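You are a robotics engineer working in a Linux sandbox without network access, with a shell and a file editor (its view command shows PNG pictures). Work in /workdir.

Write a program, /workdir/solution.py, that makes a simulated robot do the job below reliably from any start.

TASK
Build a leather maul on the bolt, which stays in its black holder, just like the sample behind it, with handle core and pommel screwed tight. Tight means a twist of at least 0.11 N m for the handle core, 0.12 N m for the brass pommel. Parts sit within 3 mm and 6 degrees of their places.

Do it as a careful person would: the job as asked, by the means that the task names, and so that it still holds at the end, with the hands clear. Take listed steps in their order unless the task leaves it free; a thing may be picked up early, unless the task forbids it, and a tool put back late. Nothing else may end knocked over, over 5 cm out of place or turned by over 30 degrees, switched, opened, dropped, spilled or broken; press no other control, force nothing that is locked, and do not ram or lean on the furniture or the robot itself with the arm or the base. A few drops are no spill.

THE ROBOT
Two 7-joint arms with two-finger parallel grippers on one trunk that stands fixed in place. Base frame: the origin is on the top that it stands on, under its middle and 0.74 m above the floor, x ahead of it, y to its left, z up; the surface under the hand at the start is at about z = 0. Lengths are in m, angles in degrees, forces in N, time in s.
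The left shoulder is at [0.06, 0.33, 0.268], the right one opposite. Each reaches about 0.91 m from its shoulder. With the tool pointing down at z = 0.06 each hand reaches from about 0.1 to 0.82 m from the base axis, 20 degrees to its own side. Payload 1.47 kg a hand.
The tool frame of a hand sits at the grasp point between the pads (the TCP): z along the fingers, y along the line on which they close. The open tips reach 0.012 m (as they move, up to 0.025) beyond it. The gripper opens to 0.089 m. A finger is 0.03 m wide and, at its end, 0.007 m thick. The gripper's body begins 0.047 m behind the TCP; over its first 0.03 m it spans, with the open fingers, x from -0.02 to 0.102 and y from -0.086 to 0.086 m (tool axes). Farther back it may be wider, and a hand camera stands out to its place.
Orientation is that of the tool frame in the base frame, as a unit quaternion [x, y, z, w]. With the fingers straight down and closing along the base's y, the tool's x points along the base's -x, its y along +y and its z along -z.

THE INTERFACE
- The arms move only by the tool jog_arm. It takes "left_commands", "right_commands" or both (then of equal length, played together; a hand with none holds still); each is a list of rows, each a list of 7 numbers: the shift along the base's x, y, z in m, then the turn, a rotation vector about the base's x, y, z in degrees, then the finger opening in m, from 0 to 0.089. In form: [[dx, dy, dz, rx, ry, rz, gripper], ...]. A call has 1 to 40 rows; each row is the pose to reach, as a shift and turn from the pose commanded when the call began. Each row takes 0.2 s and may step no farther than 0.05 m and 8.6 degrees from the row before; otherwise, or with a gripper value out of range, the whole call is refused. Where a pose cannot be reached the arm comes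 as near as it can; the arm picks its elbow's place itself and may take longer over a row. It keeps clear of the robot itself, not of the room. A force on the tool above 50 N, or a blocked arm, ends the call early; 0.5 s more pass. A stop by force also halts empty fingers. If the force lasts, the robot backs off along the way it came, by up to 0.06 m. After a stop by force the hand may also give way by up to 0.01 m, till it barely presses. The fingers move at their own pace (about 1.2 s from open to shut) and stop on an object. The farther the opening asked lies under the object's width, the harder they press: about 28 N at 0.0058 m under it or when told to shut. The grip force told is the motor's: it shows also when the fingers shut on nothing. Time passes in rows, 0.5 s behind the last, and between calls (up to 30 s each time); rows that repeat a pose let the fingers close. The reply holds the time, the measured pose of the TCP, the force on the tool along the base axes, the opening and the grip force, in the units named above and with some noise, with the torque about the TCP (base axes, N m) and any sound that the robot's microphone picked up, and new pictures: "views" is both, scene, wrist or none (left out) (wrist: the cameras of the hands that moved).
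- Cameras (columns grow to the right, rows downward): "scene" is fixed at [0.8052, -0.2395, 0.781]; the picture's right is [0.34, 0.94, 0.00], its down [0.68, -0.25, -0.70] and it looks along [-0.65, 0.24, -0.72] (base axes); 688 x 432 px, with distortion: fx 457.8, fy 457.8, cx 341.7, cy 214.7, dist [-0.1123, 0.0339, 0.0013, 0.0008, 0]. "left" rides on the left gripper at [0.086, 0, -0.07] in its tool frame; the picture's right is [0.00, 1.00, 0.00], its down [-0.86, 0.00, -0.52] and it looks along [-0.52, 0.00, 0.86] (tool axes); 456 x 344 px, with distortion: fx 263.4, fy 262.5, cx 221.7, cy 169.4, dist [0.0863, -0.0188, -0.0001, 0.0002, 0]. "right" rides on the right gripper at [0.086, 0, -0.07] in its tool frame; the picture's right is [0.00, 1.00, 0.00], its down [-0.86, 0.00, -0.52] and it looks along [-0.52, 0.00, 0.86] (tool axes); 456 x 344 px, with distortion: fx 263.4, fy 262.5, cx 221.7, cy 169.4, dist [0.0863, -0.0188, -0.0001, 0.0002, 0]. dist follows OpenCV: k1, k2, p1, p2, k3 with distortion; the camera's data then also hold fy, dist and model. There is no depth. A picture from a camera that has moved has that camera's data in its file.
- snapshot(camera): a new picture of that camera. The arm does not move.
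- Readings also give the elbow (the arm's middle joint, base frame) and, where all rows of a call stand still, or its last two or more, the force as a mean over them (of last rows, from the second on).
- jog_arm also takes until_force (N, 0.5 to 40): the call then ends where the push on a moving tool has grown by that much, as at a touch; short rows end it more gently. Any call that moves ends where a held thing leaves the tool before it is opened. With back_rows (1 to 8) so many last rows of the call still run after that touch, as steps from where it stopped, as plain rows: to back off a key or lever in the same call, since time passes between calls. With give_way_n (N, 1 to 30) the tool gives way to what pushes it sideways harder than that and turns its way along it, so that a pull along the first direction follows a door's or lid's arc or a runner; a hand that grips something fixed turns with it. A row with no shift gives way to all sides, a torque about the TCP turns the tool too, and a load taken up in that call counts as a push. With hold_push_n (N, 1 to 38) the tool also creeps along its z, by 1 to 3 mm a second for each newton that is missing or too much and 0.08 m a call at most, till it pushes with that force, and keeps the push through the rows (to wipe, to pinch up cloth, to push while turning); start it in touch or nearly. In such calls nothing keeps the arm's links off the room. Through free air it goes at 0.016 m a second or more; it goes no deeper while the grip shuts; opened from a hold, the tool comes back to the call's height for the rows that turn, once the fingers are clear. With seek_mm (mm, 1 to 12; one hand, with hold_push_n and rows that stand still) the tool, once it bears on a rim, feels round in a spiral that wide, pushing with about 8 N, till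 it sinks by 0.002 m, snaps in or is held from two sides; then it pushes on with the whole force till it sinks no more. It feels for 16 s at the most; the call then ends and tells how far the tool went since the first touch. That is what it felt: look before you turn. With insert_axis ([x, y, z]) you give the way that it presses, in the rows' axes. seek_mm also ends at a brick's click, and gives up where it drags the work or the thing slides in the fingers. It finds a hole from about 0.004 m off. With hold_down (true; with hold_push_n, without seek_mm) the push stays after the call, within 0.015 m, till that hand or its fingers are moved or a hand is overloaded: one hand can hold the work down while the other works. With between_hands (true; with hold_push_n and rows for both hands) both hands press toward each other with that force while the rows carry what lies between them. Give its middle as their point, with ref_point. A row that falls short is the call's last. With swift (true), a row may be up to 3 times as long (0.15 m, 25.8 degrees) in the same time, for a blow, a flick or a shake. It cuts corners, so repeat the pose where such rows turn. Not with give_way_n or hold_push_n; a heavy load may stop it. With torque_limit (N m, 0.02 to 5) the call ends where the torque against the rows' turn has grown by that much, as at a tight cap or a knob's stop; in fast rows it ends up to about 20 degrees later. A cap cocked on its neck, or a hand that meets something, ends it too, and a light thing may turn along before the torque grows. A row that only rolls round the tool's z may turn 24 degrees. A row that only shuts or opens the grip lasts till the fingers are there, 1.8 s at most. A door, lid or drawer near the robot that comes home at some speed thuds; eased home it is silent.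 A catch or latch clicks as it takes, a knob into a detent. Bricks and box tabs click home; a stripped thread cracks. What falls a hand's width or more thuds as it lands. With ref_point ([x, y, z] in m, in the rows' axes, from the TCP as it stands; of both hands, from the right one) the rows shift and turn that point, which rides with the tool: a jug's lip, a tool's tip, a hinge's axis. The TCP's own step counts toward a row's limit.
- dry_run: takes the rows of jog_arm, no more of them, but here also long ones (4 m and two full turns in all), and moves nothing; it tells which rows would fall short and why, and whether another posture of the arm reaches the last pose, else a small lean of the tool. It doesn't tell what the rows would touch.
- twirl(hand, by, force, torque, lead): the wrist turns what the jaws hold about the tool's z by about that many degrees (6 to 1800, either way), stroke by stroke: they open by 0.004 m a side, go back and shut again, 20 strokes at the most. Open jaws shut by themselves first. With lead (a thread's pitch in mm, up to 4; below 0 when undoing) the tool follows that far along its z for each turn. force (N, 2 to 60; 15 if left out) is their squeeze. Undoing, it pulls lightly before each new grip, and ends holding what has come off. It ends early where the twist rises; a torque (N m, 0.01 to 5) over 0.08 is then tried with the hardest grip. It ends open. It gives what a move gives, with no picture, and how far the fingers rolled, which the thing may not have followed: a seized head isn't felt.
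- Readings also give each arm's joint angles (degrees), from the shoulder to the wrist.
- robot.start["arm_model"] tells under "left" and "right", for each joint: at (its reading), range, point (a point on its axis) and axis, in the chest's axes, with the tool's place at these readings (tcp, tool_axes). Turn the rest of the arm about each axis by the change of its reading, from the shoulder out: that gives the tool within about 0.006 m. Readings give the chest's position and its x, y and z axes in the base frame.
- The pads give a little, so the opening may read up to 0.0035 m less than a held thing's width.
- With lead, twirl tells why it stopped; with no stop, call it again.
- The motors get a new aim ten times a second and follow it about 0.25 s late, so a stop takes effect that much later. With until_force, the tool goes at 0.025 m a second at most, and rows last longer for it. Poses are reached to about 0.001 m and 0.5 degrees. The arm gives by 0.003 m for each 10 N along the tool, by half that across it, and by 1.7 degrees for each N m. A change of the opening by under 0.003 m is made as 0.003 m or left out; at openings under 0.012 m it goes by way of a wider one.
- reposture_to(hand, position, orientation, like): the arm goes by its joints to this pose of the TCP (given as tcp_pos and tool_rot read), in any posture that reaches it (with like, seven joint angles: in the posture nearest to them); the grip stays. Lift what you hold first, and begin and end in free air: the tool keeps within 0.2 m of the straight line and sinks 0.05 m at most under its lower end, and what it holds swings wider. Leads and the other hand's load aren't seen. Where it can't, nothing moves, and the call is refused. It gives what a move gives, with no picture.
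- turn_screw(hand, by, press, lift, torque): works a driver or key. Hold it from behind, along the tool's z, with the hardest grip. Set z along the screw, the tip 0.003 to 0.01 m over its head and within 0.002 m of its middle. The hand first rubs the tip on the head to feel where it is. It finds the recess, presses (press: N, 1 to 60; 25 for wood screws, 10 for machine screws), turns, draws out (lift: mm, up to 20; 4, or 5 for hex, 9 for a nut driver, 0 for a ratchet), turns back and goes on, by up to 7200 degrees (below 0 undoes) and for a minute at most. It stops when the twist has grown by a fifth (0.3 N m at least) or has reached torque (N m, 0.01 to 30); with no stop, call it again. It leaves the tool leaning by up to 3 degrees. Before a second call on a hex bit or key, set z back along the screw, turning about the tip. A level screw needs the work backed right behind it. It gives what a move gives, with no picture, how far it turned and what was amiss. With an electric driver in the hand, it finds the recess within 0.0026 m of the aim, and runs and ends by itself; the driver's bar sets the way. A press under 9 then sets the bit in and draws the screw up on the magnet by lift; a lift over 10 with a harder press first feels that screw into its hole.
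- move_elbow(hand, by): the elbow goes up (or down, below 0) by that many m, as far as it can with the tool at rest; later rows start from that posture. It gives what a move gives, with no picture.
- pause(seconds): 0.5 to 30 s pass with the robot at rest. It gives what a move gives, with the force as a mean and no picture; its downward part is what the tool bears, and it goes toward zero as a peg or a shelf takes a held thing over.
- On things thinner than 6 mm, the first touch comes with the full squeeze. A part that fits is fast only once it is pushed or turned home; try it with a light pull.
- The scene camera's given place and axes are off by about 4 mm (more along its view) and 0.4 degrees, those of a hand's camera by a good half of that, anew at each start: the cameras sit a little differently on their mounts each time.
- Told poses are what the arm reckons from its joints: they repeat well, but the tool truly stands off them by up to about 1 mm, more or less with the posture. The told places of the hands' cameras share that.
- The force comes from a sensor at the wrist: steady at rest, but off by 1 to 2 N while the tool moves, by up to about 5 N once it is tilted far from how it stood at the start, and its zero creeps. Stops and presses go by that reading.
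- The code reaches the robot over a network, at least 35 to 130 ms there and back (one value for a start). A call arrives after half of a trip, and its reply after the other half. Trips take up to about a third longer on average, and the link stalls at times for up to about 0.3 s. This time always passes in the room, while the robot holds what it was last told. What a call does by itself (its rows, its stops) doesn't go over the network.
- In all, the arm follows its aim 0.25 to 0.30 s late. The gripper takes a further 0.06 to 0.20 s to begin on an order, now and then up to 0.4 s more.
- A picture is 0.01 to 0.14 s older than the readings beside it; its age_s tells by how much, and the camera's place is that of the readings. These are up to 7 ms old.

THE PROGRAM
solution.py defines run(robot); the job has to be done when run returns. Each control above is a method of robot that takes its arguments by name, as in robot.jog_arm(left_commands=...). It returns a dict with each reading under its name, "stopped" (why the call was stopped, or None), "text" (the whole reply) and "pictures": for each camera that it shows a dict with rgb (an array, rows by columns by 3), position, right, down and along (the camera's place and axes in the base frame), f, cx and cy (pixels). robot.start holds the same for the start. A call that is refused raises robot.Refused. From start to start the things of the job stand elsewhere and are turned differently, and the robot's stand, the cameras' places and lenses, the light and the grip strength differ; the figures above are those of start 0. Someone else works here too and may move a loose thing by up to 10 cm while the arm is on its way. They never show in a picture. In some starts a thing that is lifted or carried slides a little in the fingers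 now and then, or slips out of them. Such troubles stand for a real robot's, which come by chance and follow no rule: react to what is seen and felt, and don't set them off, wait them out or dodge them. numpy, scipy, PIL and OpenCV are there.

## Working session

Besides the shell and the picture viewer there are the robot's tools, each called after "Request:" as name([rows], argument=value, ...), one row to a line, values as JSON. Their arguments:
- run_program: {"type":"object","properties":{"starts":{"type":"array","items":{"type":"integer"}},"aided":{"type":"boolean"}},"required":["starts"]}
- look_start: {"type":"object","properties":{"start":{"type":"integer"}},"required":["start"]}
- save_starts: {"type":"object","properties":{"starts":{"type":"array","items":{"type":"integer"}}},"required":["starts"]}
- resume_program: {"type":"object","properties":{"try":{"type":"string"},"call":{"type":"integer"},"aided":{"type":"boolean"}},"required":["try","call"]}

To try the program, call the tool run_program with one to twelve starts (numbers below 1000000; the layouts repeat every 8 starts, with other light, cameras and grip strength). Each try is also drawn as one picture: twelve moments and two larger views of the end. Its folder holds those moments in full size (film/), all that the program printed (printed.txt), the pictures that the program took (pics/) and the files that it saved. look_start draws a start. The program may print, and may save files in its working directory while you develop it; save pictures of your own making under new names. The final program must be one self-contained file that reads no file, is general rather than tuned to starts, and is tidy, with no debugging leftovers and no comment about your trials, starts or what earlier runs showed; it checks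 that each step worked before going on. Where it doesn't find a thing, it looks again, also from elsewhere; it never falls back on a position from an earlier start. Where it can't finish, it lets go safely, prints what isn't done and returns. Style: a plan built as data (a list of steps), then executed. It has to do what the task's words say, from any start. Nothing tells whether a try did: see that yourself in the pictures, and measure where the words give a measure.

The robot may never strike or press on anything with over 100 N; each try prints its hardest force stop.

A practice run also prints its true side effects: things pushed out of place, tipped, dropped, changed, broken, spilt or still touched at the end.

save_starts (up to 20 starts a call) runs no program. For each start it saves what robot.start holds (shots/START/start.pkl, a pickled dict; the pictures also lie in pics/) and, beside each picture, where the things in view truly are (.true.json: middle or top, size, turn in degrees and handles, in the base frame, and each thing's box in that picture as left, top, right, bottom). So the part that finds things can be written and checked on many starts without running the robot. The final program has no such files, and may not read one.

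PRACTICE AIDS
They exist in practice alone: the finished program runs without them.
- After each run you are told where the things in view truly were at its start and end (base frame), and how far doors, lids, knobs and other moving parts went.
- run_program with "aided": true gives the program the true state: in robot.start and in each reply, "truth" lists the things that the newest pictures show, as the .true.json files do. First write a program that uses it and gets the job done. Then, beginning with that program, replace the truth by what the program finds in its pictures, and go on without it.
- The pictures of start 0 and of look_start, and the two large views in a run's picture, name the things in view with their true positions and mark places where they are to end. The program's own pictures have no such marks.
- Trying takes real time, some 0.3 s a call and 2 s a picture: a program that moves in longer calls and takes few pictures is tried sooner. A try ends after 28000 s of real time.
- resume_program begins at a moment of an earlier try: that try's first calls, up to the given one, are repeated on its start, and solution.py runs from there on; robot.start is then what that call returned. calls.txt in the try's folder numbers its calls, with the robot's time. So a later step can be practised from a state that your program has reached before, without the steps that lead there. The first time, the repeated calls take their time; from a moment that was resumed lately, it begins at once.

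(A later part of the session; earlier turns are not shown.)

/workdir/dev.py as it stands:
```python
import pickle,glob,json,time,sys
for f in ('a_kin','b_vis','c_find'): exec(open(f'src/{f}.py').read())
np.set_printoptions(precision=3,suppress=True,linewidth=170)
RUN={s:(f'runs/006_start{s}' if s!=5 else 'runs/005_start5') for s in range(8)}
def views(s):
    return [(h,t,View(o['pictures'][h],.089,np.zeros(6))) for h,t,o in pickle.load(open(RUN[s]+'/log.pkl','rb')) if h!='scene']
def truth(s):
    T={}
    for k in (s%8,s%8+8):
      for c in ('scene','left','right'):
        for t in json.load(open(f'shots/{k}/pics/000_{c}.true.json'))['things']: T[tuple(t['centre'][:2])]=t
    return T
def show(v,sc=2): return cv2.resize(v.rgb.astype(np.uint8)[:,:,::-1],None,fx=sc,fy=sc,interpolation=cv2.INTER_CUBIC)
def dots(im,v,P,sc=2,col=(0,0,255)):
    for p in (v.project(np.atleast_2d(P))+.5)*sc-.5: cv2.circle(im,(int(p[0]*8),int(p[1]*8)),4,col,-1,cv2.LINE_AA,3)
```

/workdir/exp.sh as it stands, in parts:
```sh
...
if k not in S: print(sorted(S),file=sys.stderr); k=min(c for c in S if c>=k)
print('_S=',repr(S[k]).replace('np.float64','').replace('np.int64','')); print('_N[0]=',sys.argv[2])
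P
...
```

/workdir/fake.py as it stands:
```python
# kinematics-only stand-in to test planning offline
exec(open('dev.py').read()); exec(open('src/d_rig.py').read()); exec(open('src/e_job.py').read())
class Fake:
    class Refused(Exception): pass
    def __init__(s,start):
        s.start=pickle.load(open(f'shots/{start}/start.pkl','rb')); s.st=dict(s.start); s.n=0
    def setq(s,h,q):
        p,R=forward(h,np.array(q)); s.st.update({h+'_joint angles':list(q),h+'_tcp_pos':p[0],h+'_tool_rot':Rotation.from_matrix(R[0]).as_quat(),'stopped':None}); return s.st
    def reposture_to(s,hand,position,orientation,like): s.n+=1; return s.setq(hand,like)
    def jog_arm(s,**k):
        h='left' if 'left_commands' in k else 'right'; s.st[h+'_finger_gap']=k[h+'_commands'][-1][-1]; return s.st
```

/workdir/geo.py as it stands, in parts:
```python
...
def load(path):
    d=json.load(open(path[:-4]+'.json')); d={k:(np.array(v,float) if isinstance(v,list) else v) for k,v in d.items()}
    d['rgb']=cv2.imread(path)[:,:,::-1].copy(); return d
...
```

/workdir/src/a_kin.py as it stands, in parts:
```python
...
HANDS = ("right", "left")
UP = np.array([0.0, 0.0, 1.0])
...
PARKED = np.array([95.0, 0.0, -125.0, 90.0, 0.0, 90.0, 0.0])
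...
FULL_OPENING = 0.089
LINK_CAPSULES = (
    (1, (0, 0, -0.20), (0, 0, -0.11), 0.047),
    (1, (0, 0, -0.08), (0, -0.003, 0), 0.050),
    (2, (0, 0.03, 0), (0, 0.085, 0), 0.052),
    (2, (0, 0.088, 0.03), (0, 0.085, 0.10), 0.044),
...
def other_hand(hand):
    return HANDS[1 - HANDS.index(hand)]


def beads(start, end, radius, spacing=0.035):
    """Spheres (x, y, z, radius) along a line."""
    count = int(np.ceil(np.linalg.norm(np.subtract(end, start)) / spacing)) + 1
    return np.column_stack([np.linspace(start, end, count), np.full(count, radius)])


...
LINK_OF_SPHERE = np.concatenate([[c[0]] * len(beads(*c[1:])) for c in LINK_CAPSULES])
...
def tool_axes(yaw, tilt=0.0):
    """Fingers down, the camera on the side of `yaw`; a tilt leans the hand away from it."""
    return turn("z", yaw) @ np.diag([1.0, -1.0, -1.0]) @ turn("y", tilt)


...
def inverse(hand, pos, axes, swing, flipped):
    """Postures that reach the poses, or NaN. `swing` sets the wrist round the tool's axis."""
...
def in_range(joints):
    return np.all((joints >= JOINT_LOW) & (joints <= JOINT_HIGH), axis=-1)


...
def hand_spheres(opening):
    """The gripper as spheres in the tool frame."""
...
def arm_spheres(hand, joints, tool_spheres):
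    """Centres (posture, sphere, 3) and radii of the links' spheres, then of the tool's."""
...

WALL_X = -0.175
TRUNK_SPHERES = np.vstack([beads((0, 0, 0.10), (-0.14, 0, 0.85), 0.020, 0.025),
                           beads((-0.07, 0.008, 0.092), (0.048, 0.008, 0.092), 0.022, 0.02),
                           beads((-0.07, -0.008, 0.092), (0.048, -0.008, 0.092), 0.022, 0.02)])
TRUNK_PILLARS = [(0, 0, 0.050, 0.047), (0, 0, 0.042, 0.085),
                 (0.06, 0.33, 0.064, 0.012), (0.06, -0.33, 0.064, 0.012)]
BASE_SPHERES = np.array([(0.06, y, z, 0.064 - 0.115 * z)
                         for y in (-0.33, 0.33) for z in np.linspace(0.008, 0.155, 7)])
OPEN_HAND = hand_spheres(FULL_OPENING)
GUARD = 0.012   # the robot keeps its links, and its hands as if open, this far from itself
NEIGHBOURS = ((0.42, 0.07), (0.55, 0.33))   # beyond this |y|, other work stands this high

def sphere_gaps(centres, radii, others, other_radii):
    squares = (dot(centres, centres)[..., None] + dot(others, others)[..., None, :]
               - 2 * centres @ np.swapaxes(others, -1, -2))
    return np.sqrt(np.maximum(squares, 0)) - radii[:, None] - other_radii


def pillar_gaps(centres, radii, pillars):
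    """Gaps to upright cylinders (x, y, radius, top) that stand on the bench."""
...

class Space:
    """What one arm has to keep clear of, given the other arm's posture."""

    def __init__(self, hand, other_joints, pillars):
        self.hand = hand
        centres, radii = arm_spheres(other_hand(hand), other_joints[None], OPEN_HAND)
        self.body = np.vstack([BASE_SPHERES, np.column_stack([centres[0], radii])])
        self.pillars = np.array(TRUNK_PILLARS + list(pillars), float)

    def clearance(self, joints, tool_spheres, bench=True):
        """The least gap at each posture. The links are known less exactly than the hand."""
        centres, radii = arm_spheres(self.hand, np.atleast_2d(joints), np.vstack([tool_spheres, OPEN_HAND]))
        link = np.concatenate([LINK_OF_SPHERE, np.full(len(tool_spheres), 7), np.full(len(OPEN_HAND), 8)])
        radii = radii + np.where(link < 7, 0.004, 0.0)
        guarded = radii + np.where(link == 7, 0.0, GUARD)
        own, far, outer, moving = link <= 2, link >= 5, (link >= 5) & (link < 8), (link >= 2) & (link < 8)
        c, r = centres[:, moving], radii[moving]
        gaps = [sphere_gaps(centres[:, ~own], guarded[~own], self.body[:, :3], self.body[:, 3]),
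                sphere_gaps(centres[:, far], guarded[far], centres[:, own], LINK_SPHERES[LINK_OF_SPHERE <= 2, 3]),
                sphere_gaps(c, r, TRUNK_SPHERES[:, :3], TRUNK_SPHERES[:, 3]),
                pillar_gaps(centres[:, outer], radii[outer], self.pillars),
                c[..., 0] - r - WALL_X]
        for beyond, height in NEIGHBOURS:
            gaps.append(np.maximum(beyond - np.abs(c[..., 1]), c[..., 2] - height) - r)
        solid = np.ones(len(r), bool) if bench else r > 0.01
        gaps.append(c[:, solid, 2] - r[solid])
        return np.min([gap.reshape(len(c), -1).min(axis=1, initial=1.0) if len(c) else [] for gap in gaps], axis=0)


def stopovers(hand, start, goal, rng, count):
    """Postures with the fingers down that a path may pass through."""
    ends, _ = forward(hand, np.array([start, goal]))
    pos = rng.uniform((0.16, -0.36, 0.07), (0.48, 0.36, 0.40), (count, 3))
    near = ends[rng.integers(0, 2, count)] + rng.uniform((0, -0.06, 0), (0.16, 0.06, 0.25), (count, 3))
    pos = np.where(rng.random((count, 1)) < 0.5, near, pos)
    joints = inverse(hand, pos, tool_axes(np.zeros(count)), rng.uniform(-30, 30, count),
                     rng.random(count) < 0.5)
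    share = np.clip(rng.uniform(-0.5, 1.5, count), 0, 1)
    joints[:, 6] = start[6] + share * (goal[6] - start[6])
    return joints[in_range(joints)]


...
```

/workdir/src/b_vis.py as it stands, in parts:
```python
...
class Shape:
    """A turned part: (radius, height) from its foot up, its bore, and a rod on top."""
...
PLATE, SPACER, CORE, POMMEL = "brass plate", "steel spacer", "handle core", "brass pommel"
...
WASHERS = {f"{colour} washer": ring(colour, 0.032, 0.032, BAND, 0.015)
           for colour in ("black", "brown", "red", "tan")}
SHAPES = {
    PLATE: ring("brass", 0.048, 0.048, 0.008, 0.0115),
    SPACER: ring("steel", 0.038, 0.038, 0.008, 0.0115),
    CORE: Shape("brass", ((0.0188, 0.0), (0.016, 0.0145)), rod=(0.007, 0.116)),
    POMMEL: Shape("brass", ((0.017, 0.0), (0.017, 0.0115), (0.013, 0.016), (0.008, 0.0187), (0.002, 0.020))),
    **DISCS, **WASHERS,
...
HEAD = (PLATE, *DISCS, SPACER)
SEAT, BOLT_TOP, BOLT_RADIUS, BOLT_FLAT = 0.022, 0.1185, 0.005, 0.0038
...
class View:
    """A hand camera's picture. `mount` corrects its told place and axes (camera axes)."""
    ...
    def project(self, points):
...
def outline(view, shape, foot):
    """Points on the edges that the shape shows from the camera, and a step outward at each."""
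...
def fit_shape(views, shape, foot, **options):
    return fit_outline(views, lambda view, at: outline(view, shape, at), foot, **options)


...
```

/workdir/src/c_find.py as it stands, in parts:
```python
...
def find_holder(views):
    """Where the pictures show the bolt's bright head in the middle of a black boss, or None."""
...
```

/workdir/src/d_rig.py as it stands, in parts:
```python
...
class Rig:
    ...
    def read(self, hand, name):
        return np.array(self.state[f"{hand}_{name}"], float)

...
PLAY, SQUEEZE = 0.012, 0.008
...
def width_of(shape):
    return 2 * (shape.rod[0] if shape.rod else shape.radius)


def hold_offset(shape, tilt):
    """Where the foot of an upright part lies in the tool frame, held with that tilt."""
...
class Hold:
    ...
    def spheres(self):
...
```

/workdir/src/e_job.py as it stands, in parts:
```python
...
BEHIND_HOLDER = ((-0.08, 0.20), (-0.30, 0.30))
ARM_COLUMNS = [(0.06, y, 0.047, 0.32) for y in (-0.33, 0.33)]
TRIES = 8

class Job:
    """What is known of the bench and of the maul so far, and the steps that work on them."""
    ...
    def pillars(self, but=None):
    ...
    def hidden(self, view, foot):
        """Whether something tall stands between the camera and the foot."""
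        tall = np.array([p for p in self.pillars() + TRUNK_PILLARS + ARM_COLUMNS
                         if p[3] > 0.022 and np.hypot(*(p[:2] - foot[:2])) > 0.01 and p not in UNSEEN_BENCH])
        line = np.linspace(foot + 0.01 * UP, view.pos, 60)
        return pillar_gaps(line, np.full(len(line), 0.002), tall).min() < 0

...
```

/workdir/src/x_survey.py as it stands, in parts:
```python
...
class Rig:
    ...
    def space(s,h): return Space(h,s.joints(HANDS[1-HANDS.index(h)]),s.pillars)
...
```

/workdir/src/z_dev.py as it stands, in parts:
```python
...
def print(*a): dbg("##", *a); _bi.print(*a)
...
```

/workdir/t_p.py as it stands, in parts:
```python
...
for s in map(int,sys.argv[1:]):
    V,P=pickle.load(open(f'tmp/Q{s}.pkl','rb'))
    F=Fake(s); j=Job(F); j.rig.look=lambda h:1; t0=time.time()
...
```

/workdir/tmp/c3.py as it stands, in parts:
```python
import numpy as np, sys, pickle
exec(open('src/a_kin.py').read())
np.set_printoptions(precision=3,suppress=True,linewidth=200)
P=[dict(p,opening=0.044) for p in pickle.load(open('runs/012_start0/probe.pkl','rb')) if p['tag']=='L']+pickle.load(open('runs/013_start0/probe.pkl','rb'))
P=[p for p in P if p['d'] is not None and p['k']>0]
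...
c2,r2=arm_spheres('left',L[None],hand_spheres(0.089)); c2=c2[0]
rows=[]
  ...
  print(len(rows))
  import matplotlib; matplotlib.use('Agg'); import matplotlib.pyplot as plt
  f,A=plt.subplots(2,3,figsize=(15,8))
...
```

```bash
cd /workdir && python3 - <<'E'
s=open('tmp/c3.py').read()
s=s[:s.index('  import matplotlib')]+'''  im=np.full((900,1500,3),255,np.uint8)
  for n,k in enumerate(['cam','con','tip','knu','body']):
    ox,oy=n%3*500,n//3*450; cv2.rectangle(im,(ox,oy),(ox+499,oy+449),(0,0,0)); cv2.putText(im,k,(ox+5,oy+20),0,.7,(0,0,0),2)
    for b in (-135,-90,-45,0): cv2.line(im,(int(ox+(b+150)*2.8),oy),(int(ox+(b+150)*2.8),oy+449),(220,220,220))
    for z in (0,.05,.1,.15,.2,.25,.3): cv2.line(im,(ox,int(oy+440-z*1300)),(ox+499,int(oy+440-z*1300)),(220,220,220))
    for r in rows:
      if r[0]==k:
        col=cv2.applyColorMap(np.uint8([[np.clip(r[3]/0.03*255,0,255)]]),cv2.COLORMAP_JET)[0,0]*0.8
        cv2.putText(im,'%.0f%s'%(r[3]*1e3,'a' if r[4]=='arm' else ''),(int(ox+(r[1]+150)*2.8),int(oy+440-r[2]*1300)),0,.42,col.tolist(),1,cv2.LINE_AA)
  cv2.imwrite('tmp/c3.png',im)
'''
open('tmp/c3.py','w').write(s)
E
python3 tmp/c3.py
```

```text
275
```

View /workdir/tmp/c3.png

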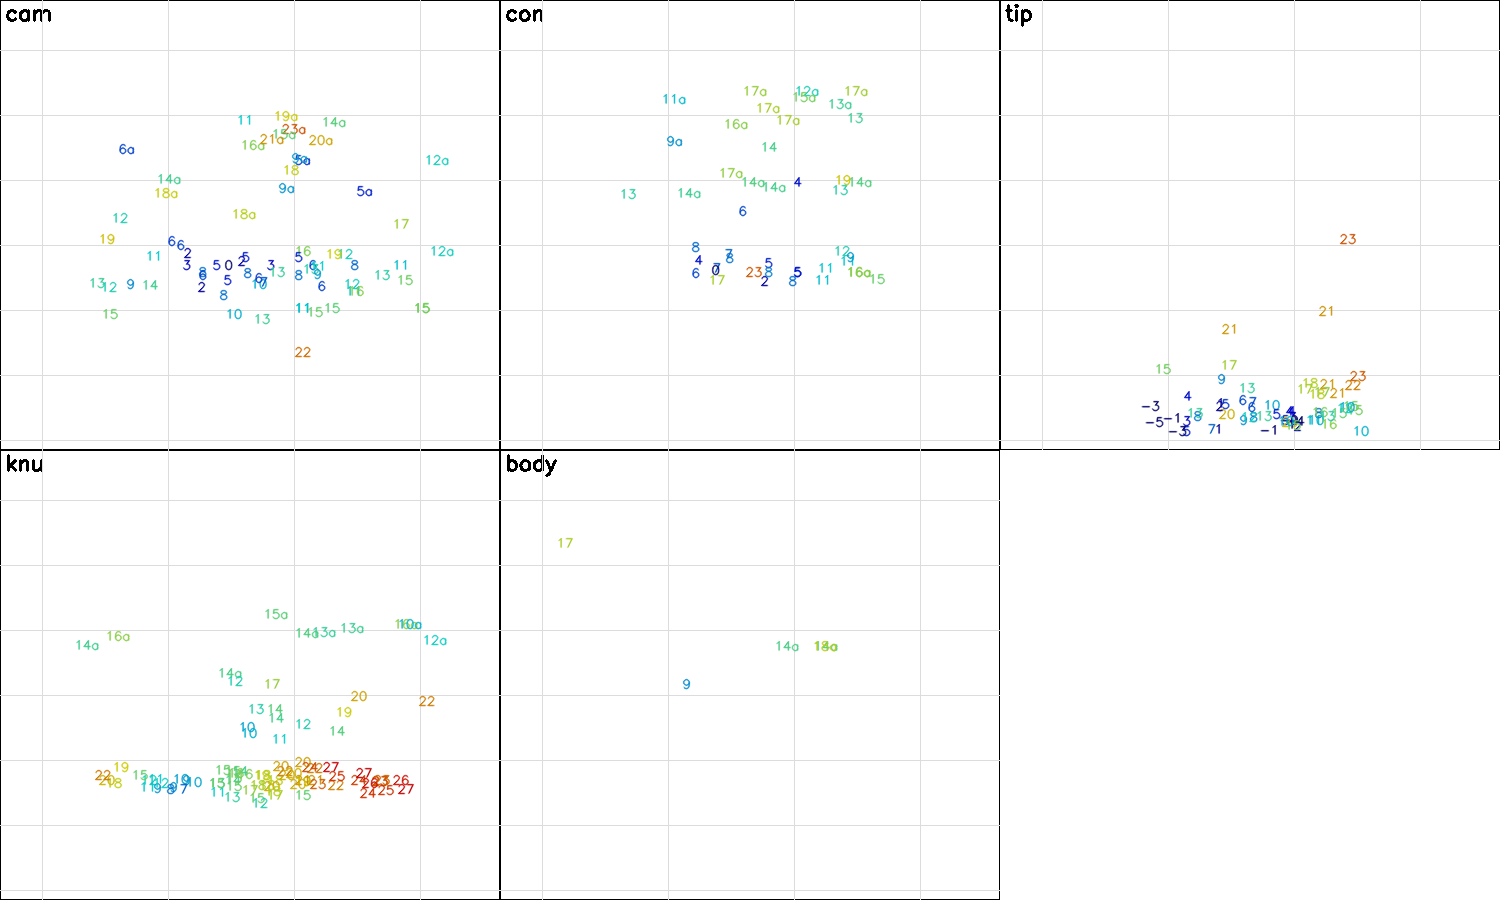

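```bash
cd /workdir && cat > tmp/c4.py <<'E'
__name__='x'
exec(open('tmp/c3.py').read())
def kinds(ts): return np.where(ts[:,0]>0.05,0,np.where(ts[:,0]<-0.03,1,np.where(ts[:,2]>-0.025,2,np.where(ts[:,2]>-0.07,3,4))))
C=np.array([p['c'] for p in P]); R=np.array([p['r'] for p in P]); K=kinds(P[0]['ts']); arm=np.array([p['why'].endswith('arm') for p in P])
def gaps(x,nb):
    B=x[:3*nb].reshape(nb,3); off=np.r_[x[3*nb:3*nb+4],0]; m=x[-1]
    cb=np.c_[0.06+B[:,0],np.full(nb,0.33),B[:,1]]
    r=R+off[K]
    gb=(np.linalg.norm(C[:,:,None]-cb,axis=3)-r[:,:,None]-B[:,2]).min(axis=(1,2))
    ga=(np.linalg.norm(C[:,:,None]-c2[3:12],axis=3)-r[:,:,None]-r2[3:12]-m).min(axis=(1,2))
    return gb,ga
rng=np.random.default_rng(0)
for nb in (2,3,4):
    best=None
    for k in range(8):
        x0=np.r_[np.c_[rng.uniform(-.04,.03,nb),rng.uniform(0.02,0.15,nb),np.full(nb,.065)].ravel(),0,0,0,0,0.013]
        def f(x):
            gb,ga=gaps(x,nb); return np.r_[np.minimum(gb,ga),x[3*nb:3*nb+4]*1.0]*1e3
        o=least_squares(f,x0,loss='soft_l1',f_scale=2,max_nfev=40)
        if best is None or o.cost<best.cost: best=o
    gb,ga=gaps(best.x,nb); e=np.minimum(gb,ga)*1e3
    print(nb,best.cost,best.x*1e3,np.percentile(e,[0,2,10,50,90,98,100]))
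    for i in np.argsort(-e)[:6]: print('   ',rows[i],e[i])
E
python3 tmp/c4.py | sed 's/np.float64//g' | cut -c1-220
```

```text
2 859.4620860093216 [ 14.224  66.461  67.074 -26.327  75.474  67.01   -0.588  -0.799   4.068   0.459  14.352] [-11.301  -7.616  -4.51   -0.077   3.909   7.171   9.533]
    ('cam', (-49.57822378099437), (0.23606595579442302), (0.02329706986403275), 'arm', 162.0, 7) 9.53250399481578
    ('knu', (-30.20776295523723), (0.1332997870946308), (0.018590499061560246), 'ody', 80.0, -15) 9.425421773030111
    ('tip', (-48.52715092101777), (0.00789038856573182), (0.015425969066078363), 'ody', -24.0, -13) 8.350494078922573
    ('cam', (-33.7187755749847), (0.14), (0.018715170823724973), 'ody', 153.0, 0) 8.236622060489664
    ('cam', (-54.11942689880763), (0.1260135496739019), (0.013232681209859869), 'ody', 158.0, 10) 7.783869711501464
    ('cam', (-57.289598087875326), (0.2282775398059912), (0.02100347950265259), 'arm', -160.0, 11) 7.238913633435675
3 743.7638021502277 [-26.625  80.71   66.204  14.43   63.366  66.653   8.487 134.589  56.235  -2.156  -1.814   3.633   1.218  13.902] [-9.835 -6.24  -4.257 -0.039  4.207  6.919 11.551]
    ('cam', (-49.57822378099437), (0.23606595579442302), (0.02329706986403275), 'arm', 162.0, 7) 11.551455933962492
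    ('cam', (-57.289598087875326), (0.2282775398059912), (0.02100347950265259), 'arm', -160.0, 11) 9.257865572582388
    ('cam', (-39.72590347235357), (0.22729028074021665), (0.02027615643169929), 'arm', 160.0, 17) 8.53054250162913
    ('cam', (-114.69018244380734), (0.1510135496739019), (0.01937024532065222), 'ody', -161.0, 10) 7.62463139058199
    ('cam', (-99.60580563890471), (0.11545455469546542), (0.01359180682472013), 'ody', -171.0, 3) 7.191933875958901
    ('cam', (-52.32152584660126), (0.2455243581677268), (0.01882388896009453), 'arm', 132.0, 31) 7.078275030024505
4 702.4409795268261 [-26.918  80.47   66.939  14.819  62.427  67.251  18.002 151.132  50.493   9.97  116.15   55.973  -2.933  -2.197   2.626   0.542  14.304] [-9.855 -5.891 -3.663 -0.101  3.931  7.246 11.926]
    ('cam', (-49.57822378099437), (0.23606595579442302), (0.02329706986403275), 'arm', 162.0, 7) 11.925988038567885
    ('cam', (-57.289598087875326), (0.2282775398059912), (0.02100347950265259), 'arm', -160.0, 11) 9.63239767718778
    ('cam', (-39.72590347235357), (0.22729028074021665), (0.02027615643169929), 'arm', 160.0, 17) 8.905074606234535
    ('cam', (-114.69018244380734), (0.1510135496739019), (0.01937024532065222), 'ody', -161.0, 10) 7.999163495187383
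    ('cam', (-52.32152584660126), (0.2455243581677268), (0.01882388896009453), 'arm', 132.0, 31) 7.452807134629912
    ('cam', (-99.60580563890471), (0.11545455469546542), (0.01359180682472013), 'ody', -171.0, 3) 7.362091503532467
```

```bash
cd /workdir && python3 - <<'E'
p='src/a_kin.py'; s=open(p).read()
old=s[s.index('class Space:'):s.index('def stopovers')]
new='''class Space:
    """What one arm has to keep clear of, given the other arm's posture."""

    def __init__(self, hand, other_joints, pillars):
        self.hand = hand
        centres, radii = arm_spheres(other_hand(hand), other_joints[None], hand_spheres(FULL_OPENING))
        self.spheres = np.vstack([TRUNK_SPHERES, np.column_stack([centres[0], radii + GUARD])])
        self.pillars = np.array(TRUNK_PILLARS + list(pillars), float)

    def clearance(self, joints, tool_spheres, bench=True):
        """The least gap at each posture. The links are known less exactly than the hand."""
        centres, radii = arm_spheres(self.hand, np.atleast_2d(joints), tool_spheres)
        link = np.concatenate([LINK_OF_SPHERE, np.full(len(tool_spheres), 7)])
        own, outer, moving = link <= 2, link >= 5, link >= 2
        own_radii, radii = radii[own] + GUARD, radii + np.where(link < 7, 0.004, 0.0)
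        c, r = centres[:, moving], radii[moving]
        gaps = [sphere_gaps(c, r, self.spheres[:, :3], self.spheres[:, 3]).min(axis=(1, 2)),
                sphere_gaps(centres[:, outer], radii[outer], centres[:, own], own_radii).min(axis=(1, 2)),
                pillar_gaps(centres[:, outer], radii[outer], self.pillars).min(axis=(1, 2)),
                (c[..., 0] - r - WALL_X).min(axis=1)]
        for beyond, height in NEIGHBOURS:
            gaps.append((np.maximum(beyond - np.abs(c[..., 1]), c[..., 2] - height) - r).min(axis=1))
        solid = np.ones(len(r), bool) if bench else r > 0.01
        gaps.append((c[:, solid, 2] - r[solid]).min(axis=1))
        return np.min(gaps, axis=0)


'''
s=s.replace(old,new)
a=s.index('WALL_X = '); b=s.index('NEIGHBOURS = (')
s=s[:a]+'''WALL_X = -0.175
GUARD = 0.011   # the robot keeps about this far from its own arms, and outside the balls round their bases
BASE_BALLS = [(x, y, z, radius) for y in (-0.33, 0.33)
              for x, z, radius in ((0.033, 0.081, 0.063), (0.074, 0.063, 0.064), (0.068, 0.135, 0.053))]
TRUNK_SPHERES = np.vstack([beads((0, 0, 0.10), (-0.14, 0, 0.85), 0.020, 0.025),
                           beads((-0.07, 0.008, 0.092), (0.048, 0.008, 0.092), 0.022, 0.02),
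                           beads((-0.07, -0.008, 0.092), (0.048, -0.008, 0.092), 0.022, 0.02), BASE_BALLS])
TRUNK_PILLARS = [(0, 0, 0.050, 0.047), (0, 0, 0.042, 0.085)] + [
    (0.06, y, radius, top) for y in (-0.33, 0.33) for radius, top in ((0.064, 0.012), (0.047, 0.32))]
'''+s[b:]
s=s.replace('''    (1, (0, 0, -0.20), (0, 0, -0.11), 0.047),
    (1, (0, 0, -0.08), (0, -0.003, 0), 0.050),
''','''    (1, (0, 0, -0.08), (0, -0.003, 0), 0.050),
''')
open(p,'w').write(s)
p='src/e_job.py'; s=open(p).read()
s=s.replace('''ARM_COLUMNS = [(0.06, y, 0.047, 0.32) for y in (-0.33, 0.33)]
''','').replace(' + TRUNK_PILLARS + ARM_COLUMNS',' + TRUNK_PILLARS')
open(p,'w').write(s)
E
(python3 t_p.py 0 1 2 3 > tmp/p1.txt 2>&1 &  python3 t_p.py 4 5 6 7 > tmp/p2.txt 2>&1; wait); cat tmp/p1.txt tmp/p2.txt | tr ';' '\n' | grep -v " t0 c20 \| t0 c1[0-9] " | tr '\n' ';'
```

```text
0 survey moves 33 2.0; [->180,-120 t0 c20] 50 mm:l t-10 c19 m8 1+0s; [->400,-120 t0 c20] brass:r t-10 c8 m12 6+1s;;1 survey moves 31 1.5; [->160,-120 t0 c20] 50 mm:l t-20 c14 m9 2+1s; [->400,-120 t0 c20] tan w:r t-10 c11 m14 1+1s;;2 survey moves 31 1.5; [->400,-50 t0 c20] 54 mm:r t40 c12 m18 5+1s; brown:l t0 c4 m4 25+0s; [->400,-120 t0 c20] brass:r t-20 c5 m11 5+0s;;3 survey moves 32 1.4; [->400,-60 t0 c20] 54 mm:l t-20 c13 m11 3+0s; [->400,-120 t0 c20] brown:l t50 c9 m12 10+1s; FAIL brass pommel the brass pommel is out of reach;;4 survey moves 31 2.0;[->400,39 t0 c20] brass:l t-10 c15 m9 1+0s; [->400,-120 t0 c20] tan w:r t-10 c15 m7 2+0s; FAIL brass pommel the brass pommel is out of reach;;5 survey moves 29 1.5; [->150,-120 t0 c20] tan w:l t-10 c11 m16 2+1s; [->150,-120 t0 c20] brass:r t-20 c8 m18 4+2s;;6 survey moves 31 1.5; [->400,-120 t0 c20] tan w:r t-20 c13 m9 2+0s;;7 survey moves 29 1.4; FAIL 50 mm rawhide disc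 the 50 mm rawhide disc is out of reach; [->150,-120 t0 c20] brass:r t-20 c5 m19 6+1s;;
```

```bash
cd /workdir && cat > t_t.py <<'E'
exec(open('fake.py').read())
def terms(space,q,ts):
    centres,radii=arm_spheres(space.hand,np.atleast_2d(q),ts)
    link=np.concatenate([LINK_OF_SPHERE,np.full(len(ts),7)]); own,outer,moving=link<=2,link>=5,link>=2
    own_r,radii=radii[own]+GUARD,radii+np.where(link<7,0.004,0); c,r=centres[0],radii; o=[]
    for nm,g,sel,obs in (('sph',sphere_gaps(c[moving],r[moving],space.spheres[:,:3],space.spheres[:,3]),moving,space.spheres),('own',sphere_gaps(c[outer],r[outer],c[own],own_r),outer,c[own]),('pil',pillar_gaps(c[outer],r[outer],space.pillars),outer,space.pillars)):
        i,k=np.unravel_index(np.argmin(g),g.shape); idx=np.flatnonzero(sel)[i]
        o.append('%s %.0f L%d%s>%s'%(nm,g.min()*1e3,link[idx],(ts[idx-len(LINK_OF_SPHERE),:3]*1e3).round().astype(int) if link[idx]==7 else '',(obs[k]*1e3).round().astype(int)))
    return ' | '.join(o)
s=int(sys.argv[1]); name=sys.argv[2]
V,P=pickle.load(open(f'tmp/Q{s}.pkl','rb')); F=Fake(s); j=Job(F); H=find_holder([v for h,t,v in V])
j.sample=np.array([H[0]-.22,.13,.123]); j.bolt={h:H+UP*.1185 for h in HANDS}; j.surveyed=True
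P=[p for p in P if p.weight>0.45 and p.foot[0]>-0.05]
for p in P:
    if p.name==POMMEL and p.foot[1]<0: p.name=CORE
order=[*HEAD,CORE,*WASHERS,POMMEL]; j.parts=[p for p in P if order.index(p.name)>=order.index(name)]
part=[p for p in j.parts if p.name==name][0]
print(part.foot,[(p.name,(p.foot[:2]*1e3).round()) for p in j.parts if np.linalg.norm(p.foot-part.foot)<0.13 and p is not part],j.sample)
ts=hand_spheres(width_of(part.shape)+PLAY)
for hand in HANDS:
  sp=Space(hand,PARKED,j.pillars(part))
  for tilt in (0,-10,-20,-30,-40,-50,20,30,40,50,60,70):
    yaw,sw,fl=(a.ravel() for a in np.meshgrid(np.arange(-180,180,5.),np.arange(-90,91,15.),[False,True]))
    ax=tool_axes(yaw,np.full(len(yaw),float(tilt))); pos=part.foot-ax@hold_offset(part.shape,tilt)
    q=inverse(hand,pos,ax,sw,fl); ok=in_range(q)
    if not ok.any(): continue
    c=sp.clearance(q[ok],ts,bench=False); i=np.argmax(c)
    if c[i]>-0.006: print(hand[0],tilt,'yaw',yaw[ok][i],'sw',sw[ok][i],'c %.0f'%(c[i]*1e3),terms(sp,q[ok][i],ts))
E
python3 t_t.py 3 "brass pommel"; python3 t_t.py 4 "brass pommel"; python3 t_t.py 7 "50 mm rawhide disc"
```

```text
[0.08 0.25 0.  ] [] [0.006 0.13  0.123]
r -20 yaw -100.0 sw -30.0 c -0 sph -0 L7[ -41    0 -100]>[ 68 330 135  53] | own 235 L5>[  85 -262  388] | pil -0 L7[-12  26  19]>[ 60 330  64  12]
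r -30 yaw -75.0 sw 0.0 c 6 sph 8 L7[ -9 -28   7]>[ 74 330  63  64] | own 195 L5>[  45 -250  370] | pil 6 L7[-12 -26  19]>[ 60 330  64  12]
r -40 yaw -80.0 sw -75.0 c 8 sph 9 L7[-12 -26  19]>[ 74 330  63  64] | own 229 L5>[  27 -240  370] | pil 8 L7[-12  26  19]>[ 60 330  64  12]
r 40 yaw 140.0 sw -45.0 c -5 sph -5 L7[ 9 28  7]>[ 74 330  63  64] | own 209 L5>[ 138 -226  289] | pil -0 L7[ 0 26 19]>[ 60 330  64  12]
r 50 yaw 100.0 sw -75.0 c 10 sph 10 L7[12 26 19]>[ 74 330  63  64] | own 212 L5>[  14 -231  355] | pil 11 L7[  0 -26  19]>[ 60 330  64  12]
r 60 yaw 115.0 sw 0.0 c 4 sph 4 L7[12 26 19]>[ 74 330  63  64] | own 134 L5>[ 127 -221  295] | pil 6 L7[  0 -47 -37]>[ 46 175   7  32]
r 70 yaw 135.0 sw 45.0 c -5 sph -3 L7[12 26 19]>[ 74 330  63  64] | own 153 L5>[ 133 -226  299] | pil 1 L7[-12  26  19]>[ 60 330  64  12]
l -30 yaw -90.0 sw -60.0 c 4 sph 11 L7[-9 28  7]>[ 74 330  63  64] | own 25 L7[ -41    0 -100]>[ 60 330 188] | pil 4 L7[-12  26  19]>[ 60 330  64  12]
l -40 yaw -80.0 sw -60.0 c 8 sph 9 L7[-12 -26  19]>[ 74 330  63  64] | own 25 L6>[104 257 268] | pil 8 L7[-12  26  19]>[ 60 330  64  12]
l 40 yaw 140.0 sw -15.0 c -5 sph -5 L7[ 9 28  7]>[ 74 330  63  64] | own 1 L7[ 87   0 -72]>[ 60 330 188] | pil -0 L7[ 0 26 19]>[ 60 330  64  12]
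l 50 yaw 100.0 sw -60.0 c 10 sph 10 L7[12 26 19]>[ 74 330  63  64] | own 17 L7[ 87   0 -72]>[ 60 330 188] | pil 11 L7[  0 -26  19]>[ 60 330  64  12]
l 60 yaw 100.0 sw -30.0 c 8 sph 10 L7[12 26 19]>[ 74 330  63  64] | own 39 L7[ 87   0 -72]>[ 60 330 188] | pil 8 L7[  0 -32 -67]>[ 46 175   7  32]
l 70 yaw 130.0 sw -30.0 c -5 sph -1 L7[12 26 19]>[ 74 330  63  64] | own 57 L7[ 87   0 -72]>[ 60 330 188] | pil 3 L7[ 0 26 19]>[ 60 330  64  12]
[0.154 0.322 0.   ] [] [0.006 0.13  0.123]
r -20 yaw 5.0 sw 0.0 c 6 sph 6 L7[ -41    0 -100]>[ 68 330 135  53] | own 305 L5>[ 115 -223  339] | pil 11 L7[-12 -26  19]>[ 60 330  64  12]
r -30 yaw -5.0 sw 0.0 c 13 sph 13 L7[ -9 -28   7]>[ 74 330  63  64] | own 302 L5>[ 135 -231  333] | pil 16 L7[-12  26  19]>[ 60 330  64  12]
r -40 yaw -5.0 sw 15.0 c 8 sph 12 L7[-12 -26  19]>[ 74 330  63  64] | own 300 L5>[ 109 -216  332] | pil 18 L7[-12  26  19]>[ 60 330  64  12]
r 40 yaw 140.0 sw -15.0 c -1 sph -1 L7[ 12 -26  19]>[ 74 330  63  64] | own 272 L5>[ 175 -272  323] | pil 8 L7[ 12 -26  19]>[ 60 330  64  12]
r 50 yaw 175.0 sw 0.0 c 13 sph 13 L7[12 26 19]>[ 74 330  63  64] | own 312 L5>[ 156 -232  297] | pil 21 L7[ 12 -26  19]>[ 60 330  64  12]
r 60 yaw 175.0 sw 0.0 c 13 sph 13 L7[12 26 19]>[ 74 330  63  64] | own 315 L5>[ 155 -227  272] | pil 23 L7[ 12 -26  19]>[ 60 330  64  12]
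r 70 yaw 145.0 sw 0.0 c -5 sph 1 L7[ 12 -26  19]>[ 74 330  63  64] | own 253 L5>[ 131 -220  272] | pil 11 L7[  0 -26  19]>[ 60 330  64  12]
l -30 yaw -15.0 sw 45.0 c 9 sph 9 L7[-9 28  7]>[ 74 330  63  64] | own 21 L5>[ 62 328 268] | pil 11 L7[-12  26  19]>[ 60 330  64  12]
l -40 yaw 0.0 sw -30.0 c 8 sph 10 L7[-12 -26  19]>[ 74 330  63  64] | own 12 L6>[142 353 268] | pil 16 L7[-12 -26  19]>[ 60 330  64  12]
l 40 yaw 140.0 sw -45.0 c -1 sph -1 L7[ 12 -26  19]>[ 74 330  63  64] | own 12 L7[ 87   0 -72]>[ 60 330 188] | pil 8 L7[ 12 -26  19]>[ 60 330  64  12]
l 50 yaw 175.0 sw -30.0 c 13 sph 13 L7[12 26 19]>[ 74 330  63  64] | own 29 L7[ 87   0 -72]>[ 60 330 188] | pil 21 L7[ 12 -26  19]>[ 60 330  64  12]
l 60 yaw 175.0 sw 45.0 c 13 sph 13 L7[12 26 19]>[ 74 330  63  64] | own 50 L7[ 87   0 -72]>[ 60 330 188] | pil 23 L7[ 12 -26  19]>[ 60 330  64  12]
l 70 yaw 155.0 sw -30.0 c -5 sph 5 L7[ 12 -26  19]>[ 74 330  63  64] | own 69 L7[ 87   0 -72]>[ 60 330 188] | pil 15 L7[  0 -26  19]>[ 60 330  64  12]
[ 0.118 -0.253  0.   ] [('handle core', array([ 101., -183.]))] [0.056 0.13  0.123]
r -40 yaw 25.0 sw 30.0 c 2 sph 4 L7[-12  34  16]>[  74 -330   63   64] | own 56 L7[ -41    0 -100]>[  60 -330  188] | pil 2 L7[  0 -55 -40]>[ 101 -183    7  126]
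r 40 yaw -155.0 sw -30.0 c 2 sph 4 L7[ 12 -34  16]>[  74 -330   63   64] | own 5 L6>[ 141 -304  268] | pil 2 L7[  0  55 -40]>[ 101 -183    7  126]
r 50 yaw -155.0 sw 45.0 c 4 sph 4 L7[ 12 -34  16]>[  74 -330   63   64] | own 29 L7[ 87   0 -72]>[  60 -330  188] | pil 7 L7[  0  44 -26]>[ 101 -183    7  126]
r 60 yaw -150.0 sw -15.0 c 5 sph 7 L7[ 12 -34  16]>[  74 -330   63   64] | own 49 L7[ 87   0 -72]>[  60 -330  188] | pil 5 L7[  0  44 -26]>[ 101 -183    7  126]
r 70 yaw -140.0 sw 30.0 c -5 sph 13 L7[ 12 -34  16]>[  74 -330   63   64] | own 71 L7[ 87   0 -72]>[  60 -330  188] | pil -3 L7[  0  55 -40]>[ 101 -183    7  126]
l -10 yaw 90.0 sw -30.0 c -2 sph -2 L7[ -41    0 -100]>[  68 -330  135   53] | own 256 L5>[127 264 372] | pil -1 L7[  55    0 -100]>[ 101 -183    7  126]
l -20 yaw 50.0 sw -30.0 c -1 sph 11 L7[ -41    0 -100]>[  68 -330  135   53] | own 252 L5>[153 275 357] | pil -1 L7[  0 -23 -95]>[ 101 -183    7  126]
l -30 yaw 20.0 sw 15.0 c 1 sph 1 L7[-9 36  4]>[  74 -330   63   64] | own 243 L5>[112 257 375] | pil 1 L7[  0 -55 -40]>[ 101 -183    7  126]
l -40 yaw 25.0 sw 15.0 c 2 sph 4 L7[-12  34  16]>[  74 -330   63   64] | own 237 L5>[139 268 365] | pil 2 L7[  0 -55 -40]>[ 101 -183    7  126]
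l 30 yaw -170.0 sw 30.0 c -5 sph -5 L7[  8 -38 -12]>[  74 -330   63   64] | own 251 L5>[ 58 235 371] | pil 4 L7[  0 -34  16]>[  60 -330   64   12]
l 40 yaw -155.0 sw 15.0 c 2 sph 4 L7[ 12 -34  16]>[  74 -330   63   64] | own 237 L5>[139 268 365] | pil 2 L7[  0  55 -40]>[ 101 -183    7  126]
l 50 yaw -155.0 sw -30.0 c 4 sph 4 L7[ 12 -34  16]>[  74 -330   63   64] | own 233 L5>[146 231 267] | pil 7 L7[  0  44 -26]>[ 101 -183    7  126]
l 60 yaw -150.0 sw 30.0 c 5 sph 7 L7[ 12 -34  16]>[  74 -330   63   64] | own 230 L5>[156 273 352] | pil 5 L7[  0  44 -26]>[ 101 -183    7  126]
l 70 yaw -165.0 sw 0.0 c -5 sph 1 L7[ 12 -34  16]>[  74 -330   63   64] | own 275 L5>[193 288 283] | pil 8 L7[  0 -34  16]>[  60 -330   64   12]
```

```bash
cd /workdir && cat > t_h.py <<'E'
exec(open('dev.py').read()); exec(open('src/d_rig.py').read())
np.set_printoptions(precision=1)
ims=[]
for run in sys.argv[1:]:
  for r in pickle.load(open(f'runs/{run}/views.pkl','rb')):
    v=View(r['pic'],r['gap'],r['mount'],r['wood'])
    if r['by']=='over_rod' and r['hold']:
        h=r['hold']; sh=SHAPES[h['name']]; foot=r['pos']+r['axes']@h['foot']; ways=r['axes'].T[[0,2,1]]
        f=fit_shape([v],sh,foot,reaches=(12,8,5,3,2,1.5),ways=ways)
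        print(r['n'],'hand',h['name'],r['axes'].T@(f.foot-foot)*1e3,'score %.2f seen %.2f swell %.2f'%(f.score,f.seen,f.swell*1e3))
        im=show(v); dots(im,v,outline(v,sh,f.foot)[0]); ims.append(im)
    if r['by']=='thread':
        nm=r['built'][-1]; sh=SHAPES[nm]; z=SEAT+sum(SHAPES[n].height for n in r['built'][:-1])-(0.0025 if CORE in r['built'] else 0); foot=r['bolt'][r['hand']]*[1,1,0]+z*UP
        o=[]
        for dz in (0,sh.height,0.004):
            f=fit_shape([v],sh,foot+dz*UP,reaches=(5,3,2,1.5),ways=np.eye(3)); o.append('%s %.2f %.2f'%((f.foot-foot)*1e3,f.score,f.seen))
        print(r['n'],'   stack',nm,o)
        im=show(v); dots(im,v,outline(v,sh,foot)[0]); ims.append(im)
pickle.dump(ims,open('tmp/ims.pkl','wb'))
E
python3 t_h.py 007_start0 009_start0; python3 - <<'E'
import pickle,cv2,numpy as np
I=pickle.load(open('/workdir/tmp/ims.pkl','rb')); S=[I[i] for i in (0,1,12,13,14,15,19,20,22)]
S=[cv2.resize(s[100:,150:750],None,fx=.75,fy=.75,interpolation=cv2.INTER_AREA) for s in S]
cv2.imwrite('/workdir/tmp/a.png',np.vstack([np.hstack(S[i:i+3]) for i in (0,3,6)]))
E
```

```text
60 hand brass plate [-4.9 -1.3  3.4] score 0.28 seen 0.81 swell 0.66
67    stack brass plate ['[ 1.7  1.5 -5.1] 0.52 1.00', '[ 1.7  1.5 -5.1] 0.52 1.00', '[ 1.7  1.5 -5. ] 0.52 1.00']
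79 hand 58 mm rawhide disc [-0.5 -1.3  0.4] score 0.63 seen 0.80 swell -0.02
86    stack 58 mm rawhide disc ['[ 1.1  2.9 -6. ] 0.27 1.00', '[ 1.   2.8 -5.8] 0.29 1.00', '[ 1.1  2.9 -6. ] 0.27 1.00']
98 hand 54 mm rawhide disc [-1.2 -1.3  1. ] score 0.66 seen 0.80 swell 0.03
105    stack 54 mm rawhide disc ['[ 1.3  4.4 -8.6] 0.18 1.00', '[ 1.1  3.2 -5.6] 0.31 1.00', '[ 1.3  4.4 -8.6] 0.18 1.00']
117 hand 50 mm rawhide disc [ 2.9 -1.3 -2.2] score 0.46 seen 0.77 swell -0.29
124    stack 50 mm rawhide disc ['[-2.2  3.  -7.3] 0.24 1.00', '[-1.5  1.7 13.7] 0.29 1.00', '[-2.2  3.  -7.2] 0.24 1.00']
136 hand 46 mm rawhide disc [-2.  -1.5  1.2] score 0.47 seen 0.78 swell 0.19
143    stack 46 mm rawhide disc ['[-2.9  3.5 -7.6] 0.22 1.00', '[-3.3  3.1  7.6] 0.30 1.00', '[-2.9  3.5 -7.5] 0.22 1.00']
155 hand 42 mm rawhide disc [ 1.4 -1.2 -1.3] score 0.49 seen 0.76 swell -0.21
162    stack 42 mm rawhide disc ['[-1.1  1.6 -3.9] 0.43 1.00', '[-0.8  1.  14. ] 0.33 1.00', '[-1.   1.5 -3.7] 0.44 1.00']
178 hand steel spacer [-6.3 -0.6  4.8] score 0.22 seen 0.78 swell 0.73
185    stack steel spacer ['[-0.3  1.3 -2.7] 0.64 1.00', '[-0.   1.1  5.4] 0.31 1.00', '[-0.3  1.3 -2.8] 0.64 1.00']
197 hand handle core [-1.7 -0.6  5.2] score 0.80 seen 0.64 swell -0.01
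238 hand black washer [-4.8 -0.1  4.7] score 0.51 seen 0.73 swell 0.40
245    stack black washer ['[-0.1 -0.5  0.1] 0.64 1.00', '[ 0.1 -0.1  1.2] 0.61 1.00', '[-0.1 -0.5  0.1] 0.64 1.00']
258 hand tan washer [-4.3  0.5  3.9] score 0.51 seen 0.76 swell 0.37
265    stack tan washer ['[ -1.9  -3.6 -10.1] 0.47 1.00', '[-1.6 -3.1 -8.6] 0.52 1.00', '[-1.8 -3.4 -9.6] 0.48 1.00']
278 hand brown washer [-4.6  0.6  4.9] score 0.46 seen 0.72 swell 0.46
285    stack brown washer ['[ 3.2  5.  12.2] 0.51 1.00', '[ 3.1  4.8 11.6] 0.53 1.00', '[ 3.2  5.  12.3] 0.51 1.00']
298 hand brown washer [-4.5  0.7  4.6] score 0.53 seen 0.75 swell 0.35
305    stack brown washer ['[ 2.8  4.9 10.7] 0.44 1.00', '[2.5 4.2 9.2] 0.52 1.00', '[ 2.8  4.8 10.3] 0.46 1.00']
318 hand red washer [-4.1  0.2  3.7] score 0.57 seen 0.77 swell 0.27
325    stack red washer ['[ 0.3 -0.8 -1.6] 0.54 1.00', '[ 0.1 -1.2 -2.5] 0.54 1.00', '[-0.2 -1.7 -3.6] 0.55 1.00']
```

View /workdir/tmp/a.png

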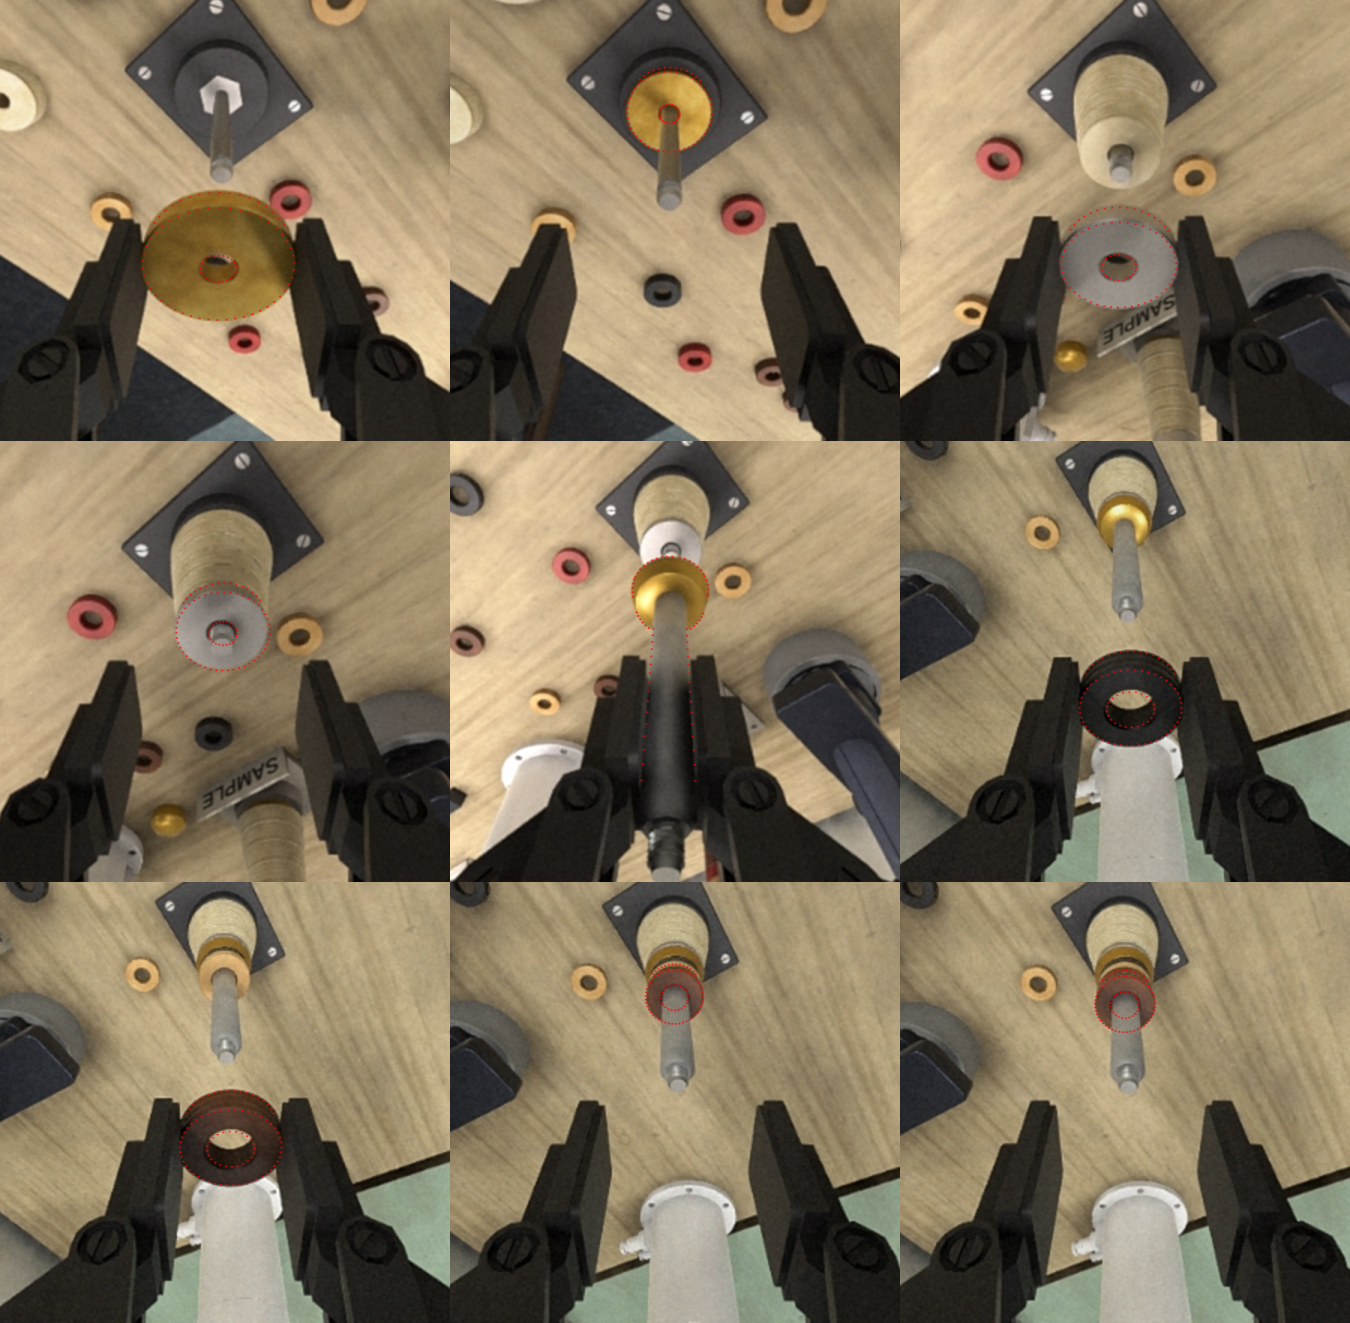

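```bash
cd /workdir && python3 - <<'E'
p='src/b_vis.py'; s=open(p).read()
s=s.replace('((0.0188, 0.0), (0.016, 0.0145)), rod=(0.007, 0.116))','((0.0188, 0.0), (0.016, 0.012)), rod=(0.007, 0.116))')
open(p,'w').write(s)
E
cat > t_k.py <<'E'
# core / pommel shape from close views
exec(open('dev.py').read()); exec(open('src/d_rig.py').read())
ims=[]
for r in pickle.load(open('runs/007_start0/views.pkl','rb')):
    v=View(r['pic'],r['gap'],r['mount'],r['wood'])
    if r['n']>186 or (r['n'] in (60,)): 
        f=[p[1] for p in r['parts'] if p[0]==CORE]
        foot=f[0] if f else r['pos']+r['axes']@r['hold']['foot']
        for H in (0.012,0.0145):
            sh=Shape("brass", ((0.0188, 0.0), (0.016, H)), rod=(0.007, 0.116))
            ft=fit_shape([v],sh,foot,reaches=(6,4,2,1.5)); print(r['n'],r['by'],H,ft.foot*1e3,ft.score,ft.swell*1e3)
        c=v.project(ft.foot[None]+0.01*UP)[0]; im=show(v,6); dots(im,v,outline(v,SHAPES[CORE],ft.foot)[0],6)
        x,y=(c*6).astype(int); ims.append(cv2.getRectSubPix(im,(450,450),(float(x),float(y))))
cv2.imwrite('tmp/a.png',np.hstack(ims[-4:]))
E
python3 t_k.py
```

```text
60 over_rod 0.012 [  61.816 -134.786    0.   ] 0.0 0.0
60 over_rod 0.0145 [  61.816 -134.786    0.   ] 0.0 0.0
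188 take 0.012 [  60.15  -129.168    0.   ] 0.4328193691932879 -0.27594671787524555
188 take 0.0145 [  60.165 -129.227    0.   ] 0.43321651258803584 -0.2985165325792335
190 close_on 0.012 [  62.985 -134.776    0.   ] 0.7424920117409859 -0.04528257081675942
190 close_on 0.0145 [  62.99  -134.862    0.   ] 0.642214408507812 -0.09491941818293648
197 over_rod 0.012 [227.574   0.383 163.402] 0.8782351713945988 -0.10001996258417921
197 over_rod 0.0145 [227.909   0.073 163.402] 0.5896839836819922 -0.41196231879583634
201 screw 0.012 [227.914  -0.768 113.705] 0.5987353767238185 0.289280657570157
201 screw 0.0145 [228.644  -1.33  113.705] 0.7867450675664055 -0.08566289780401314
```

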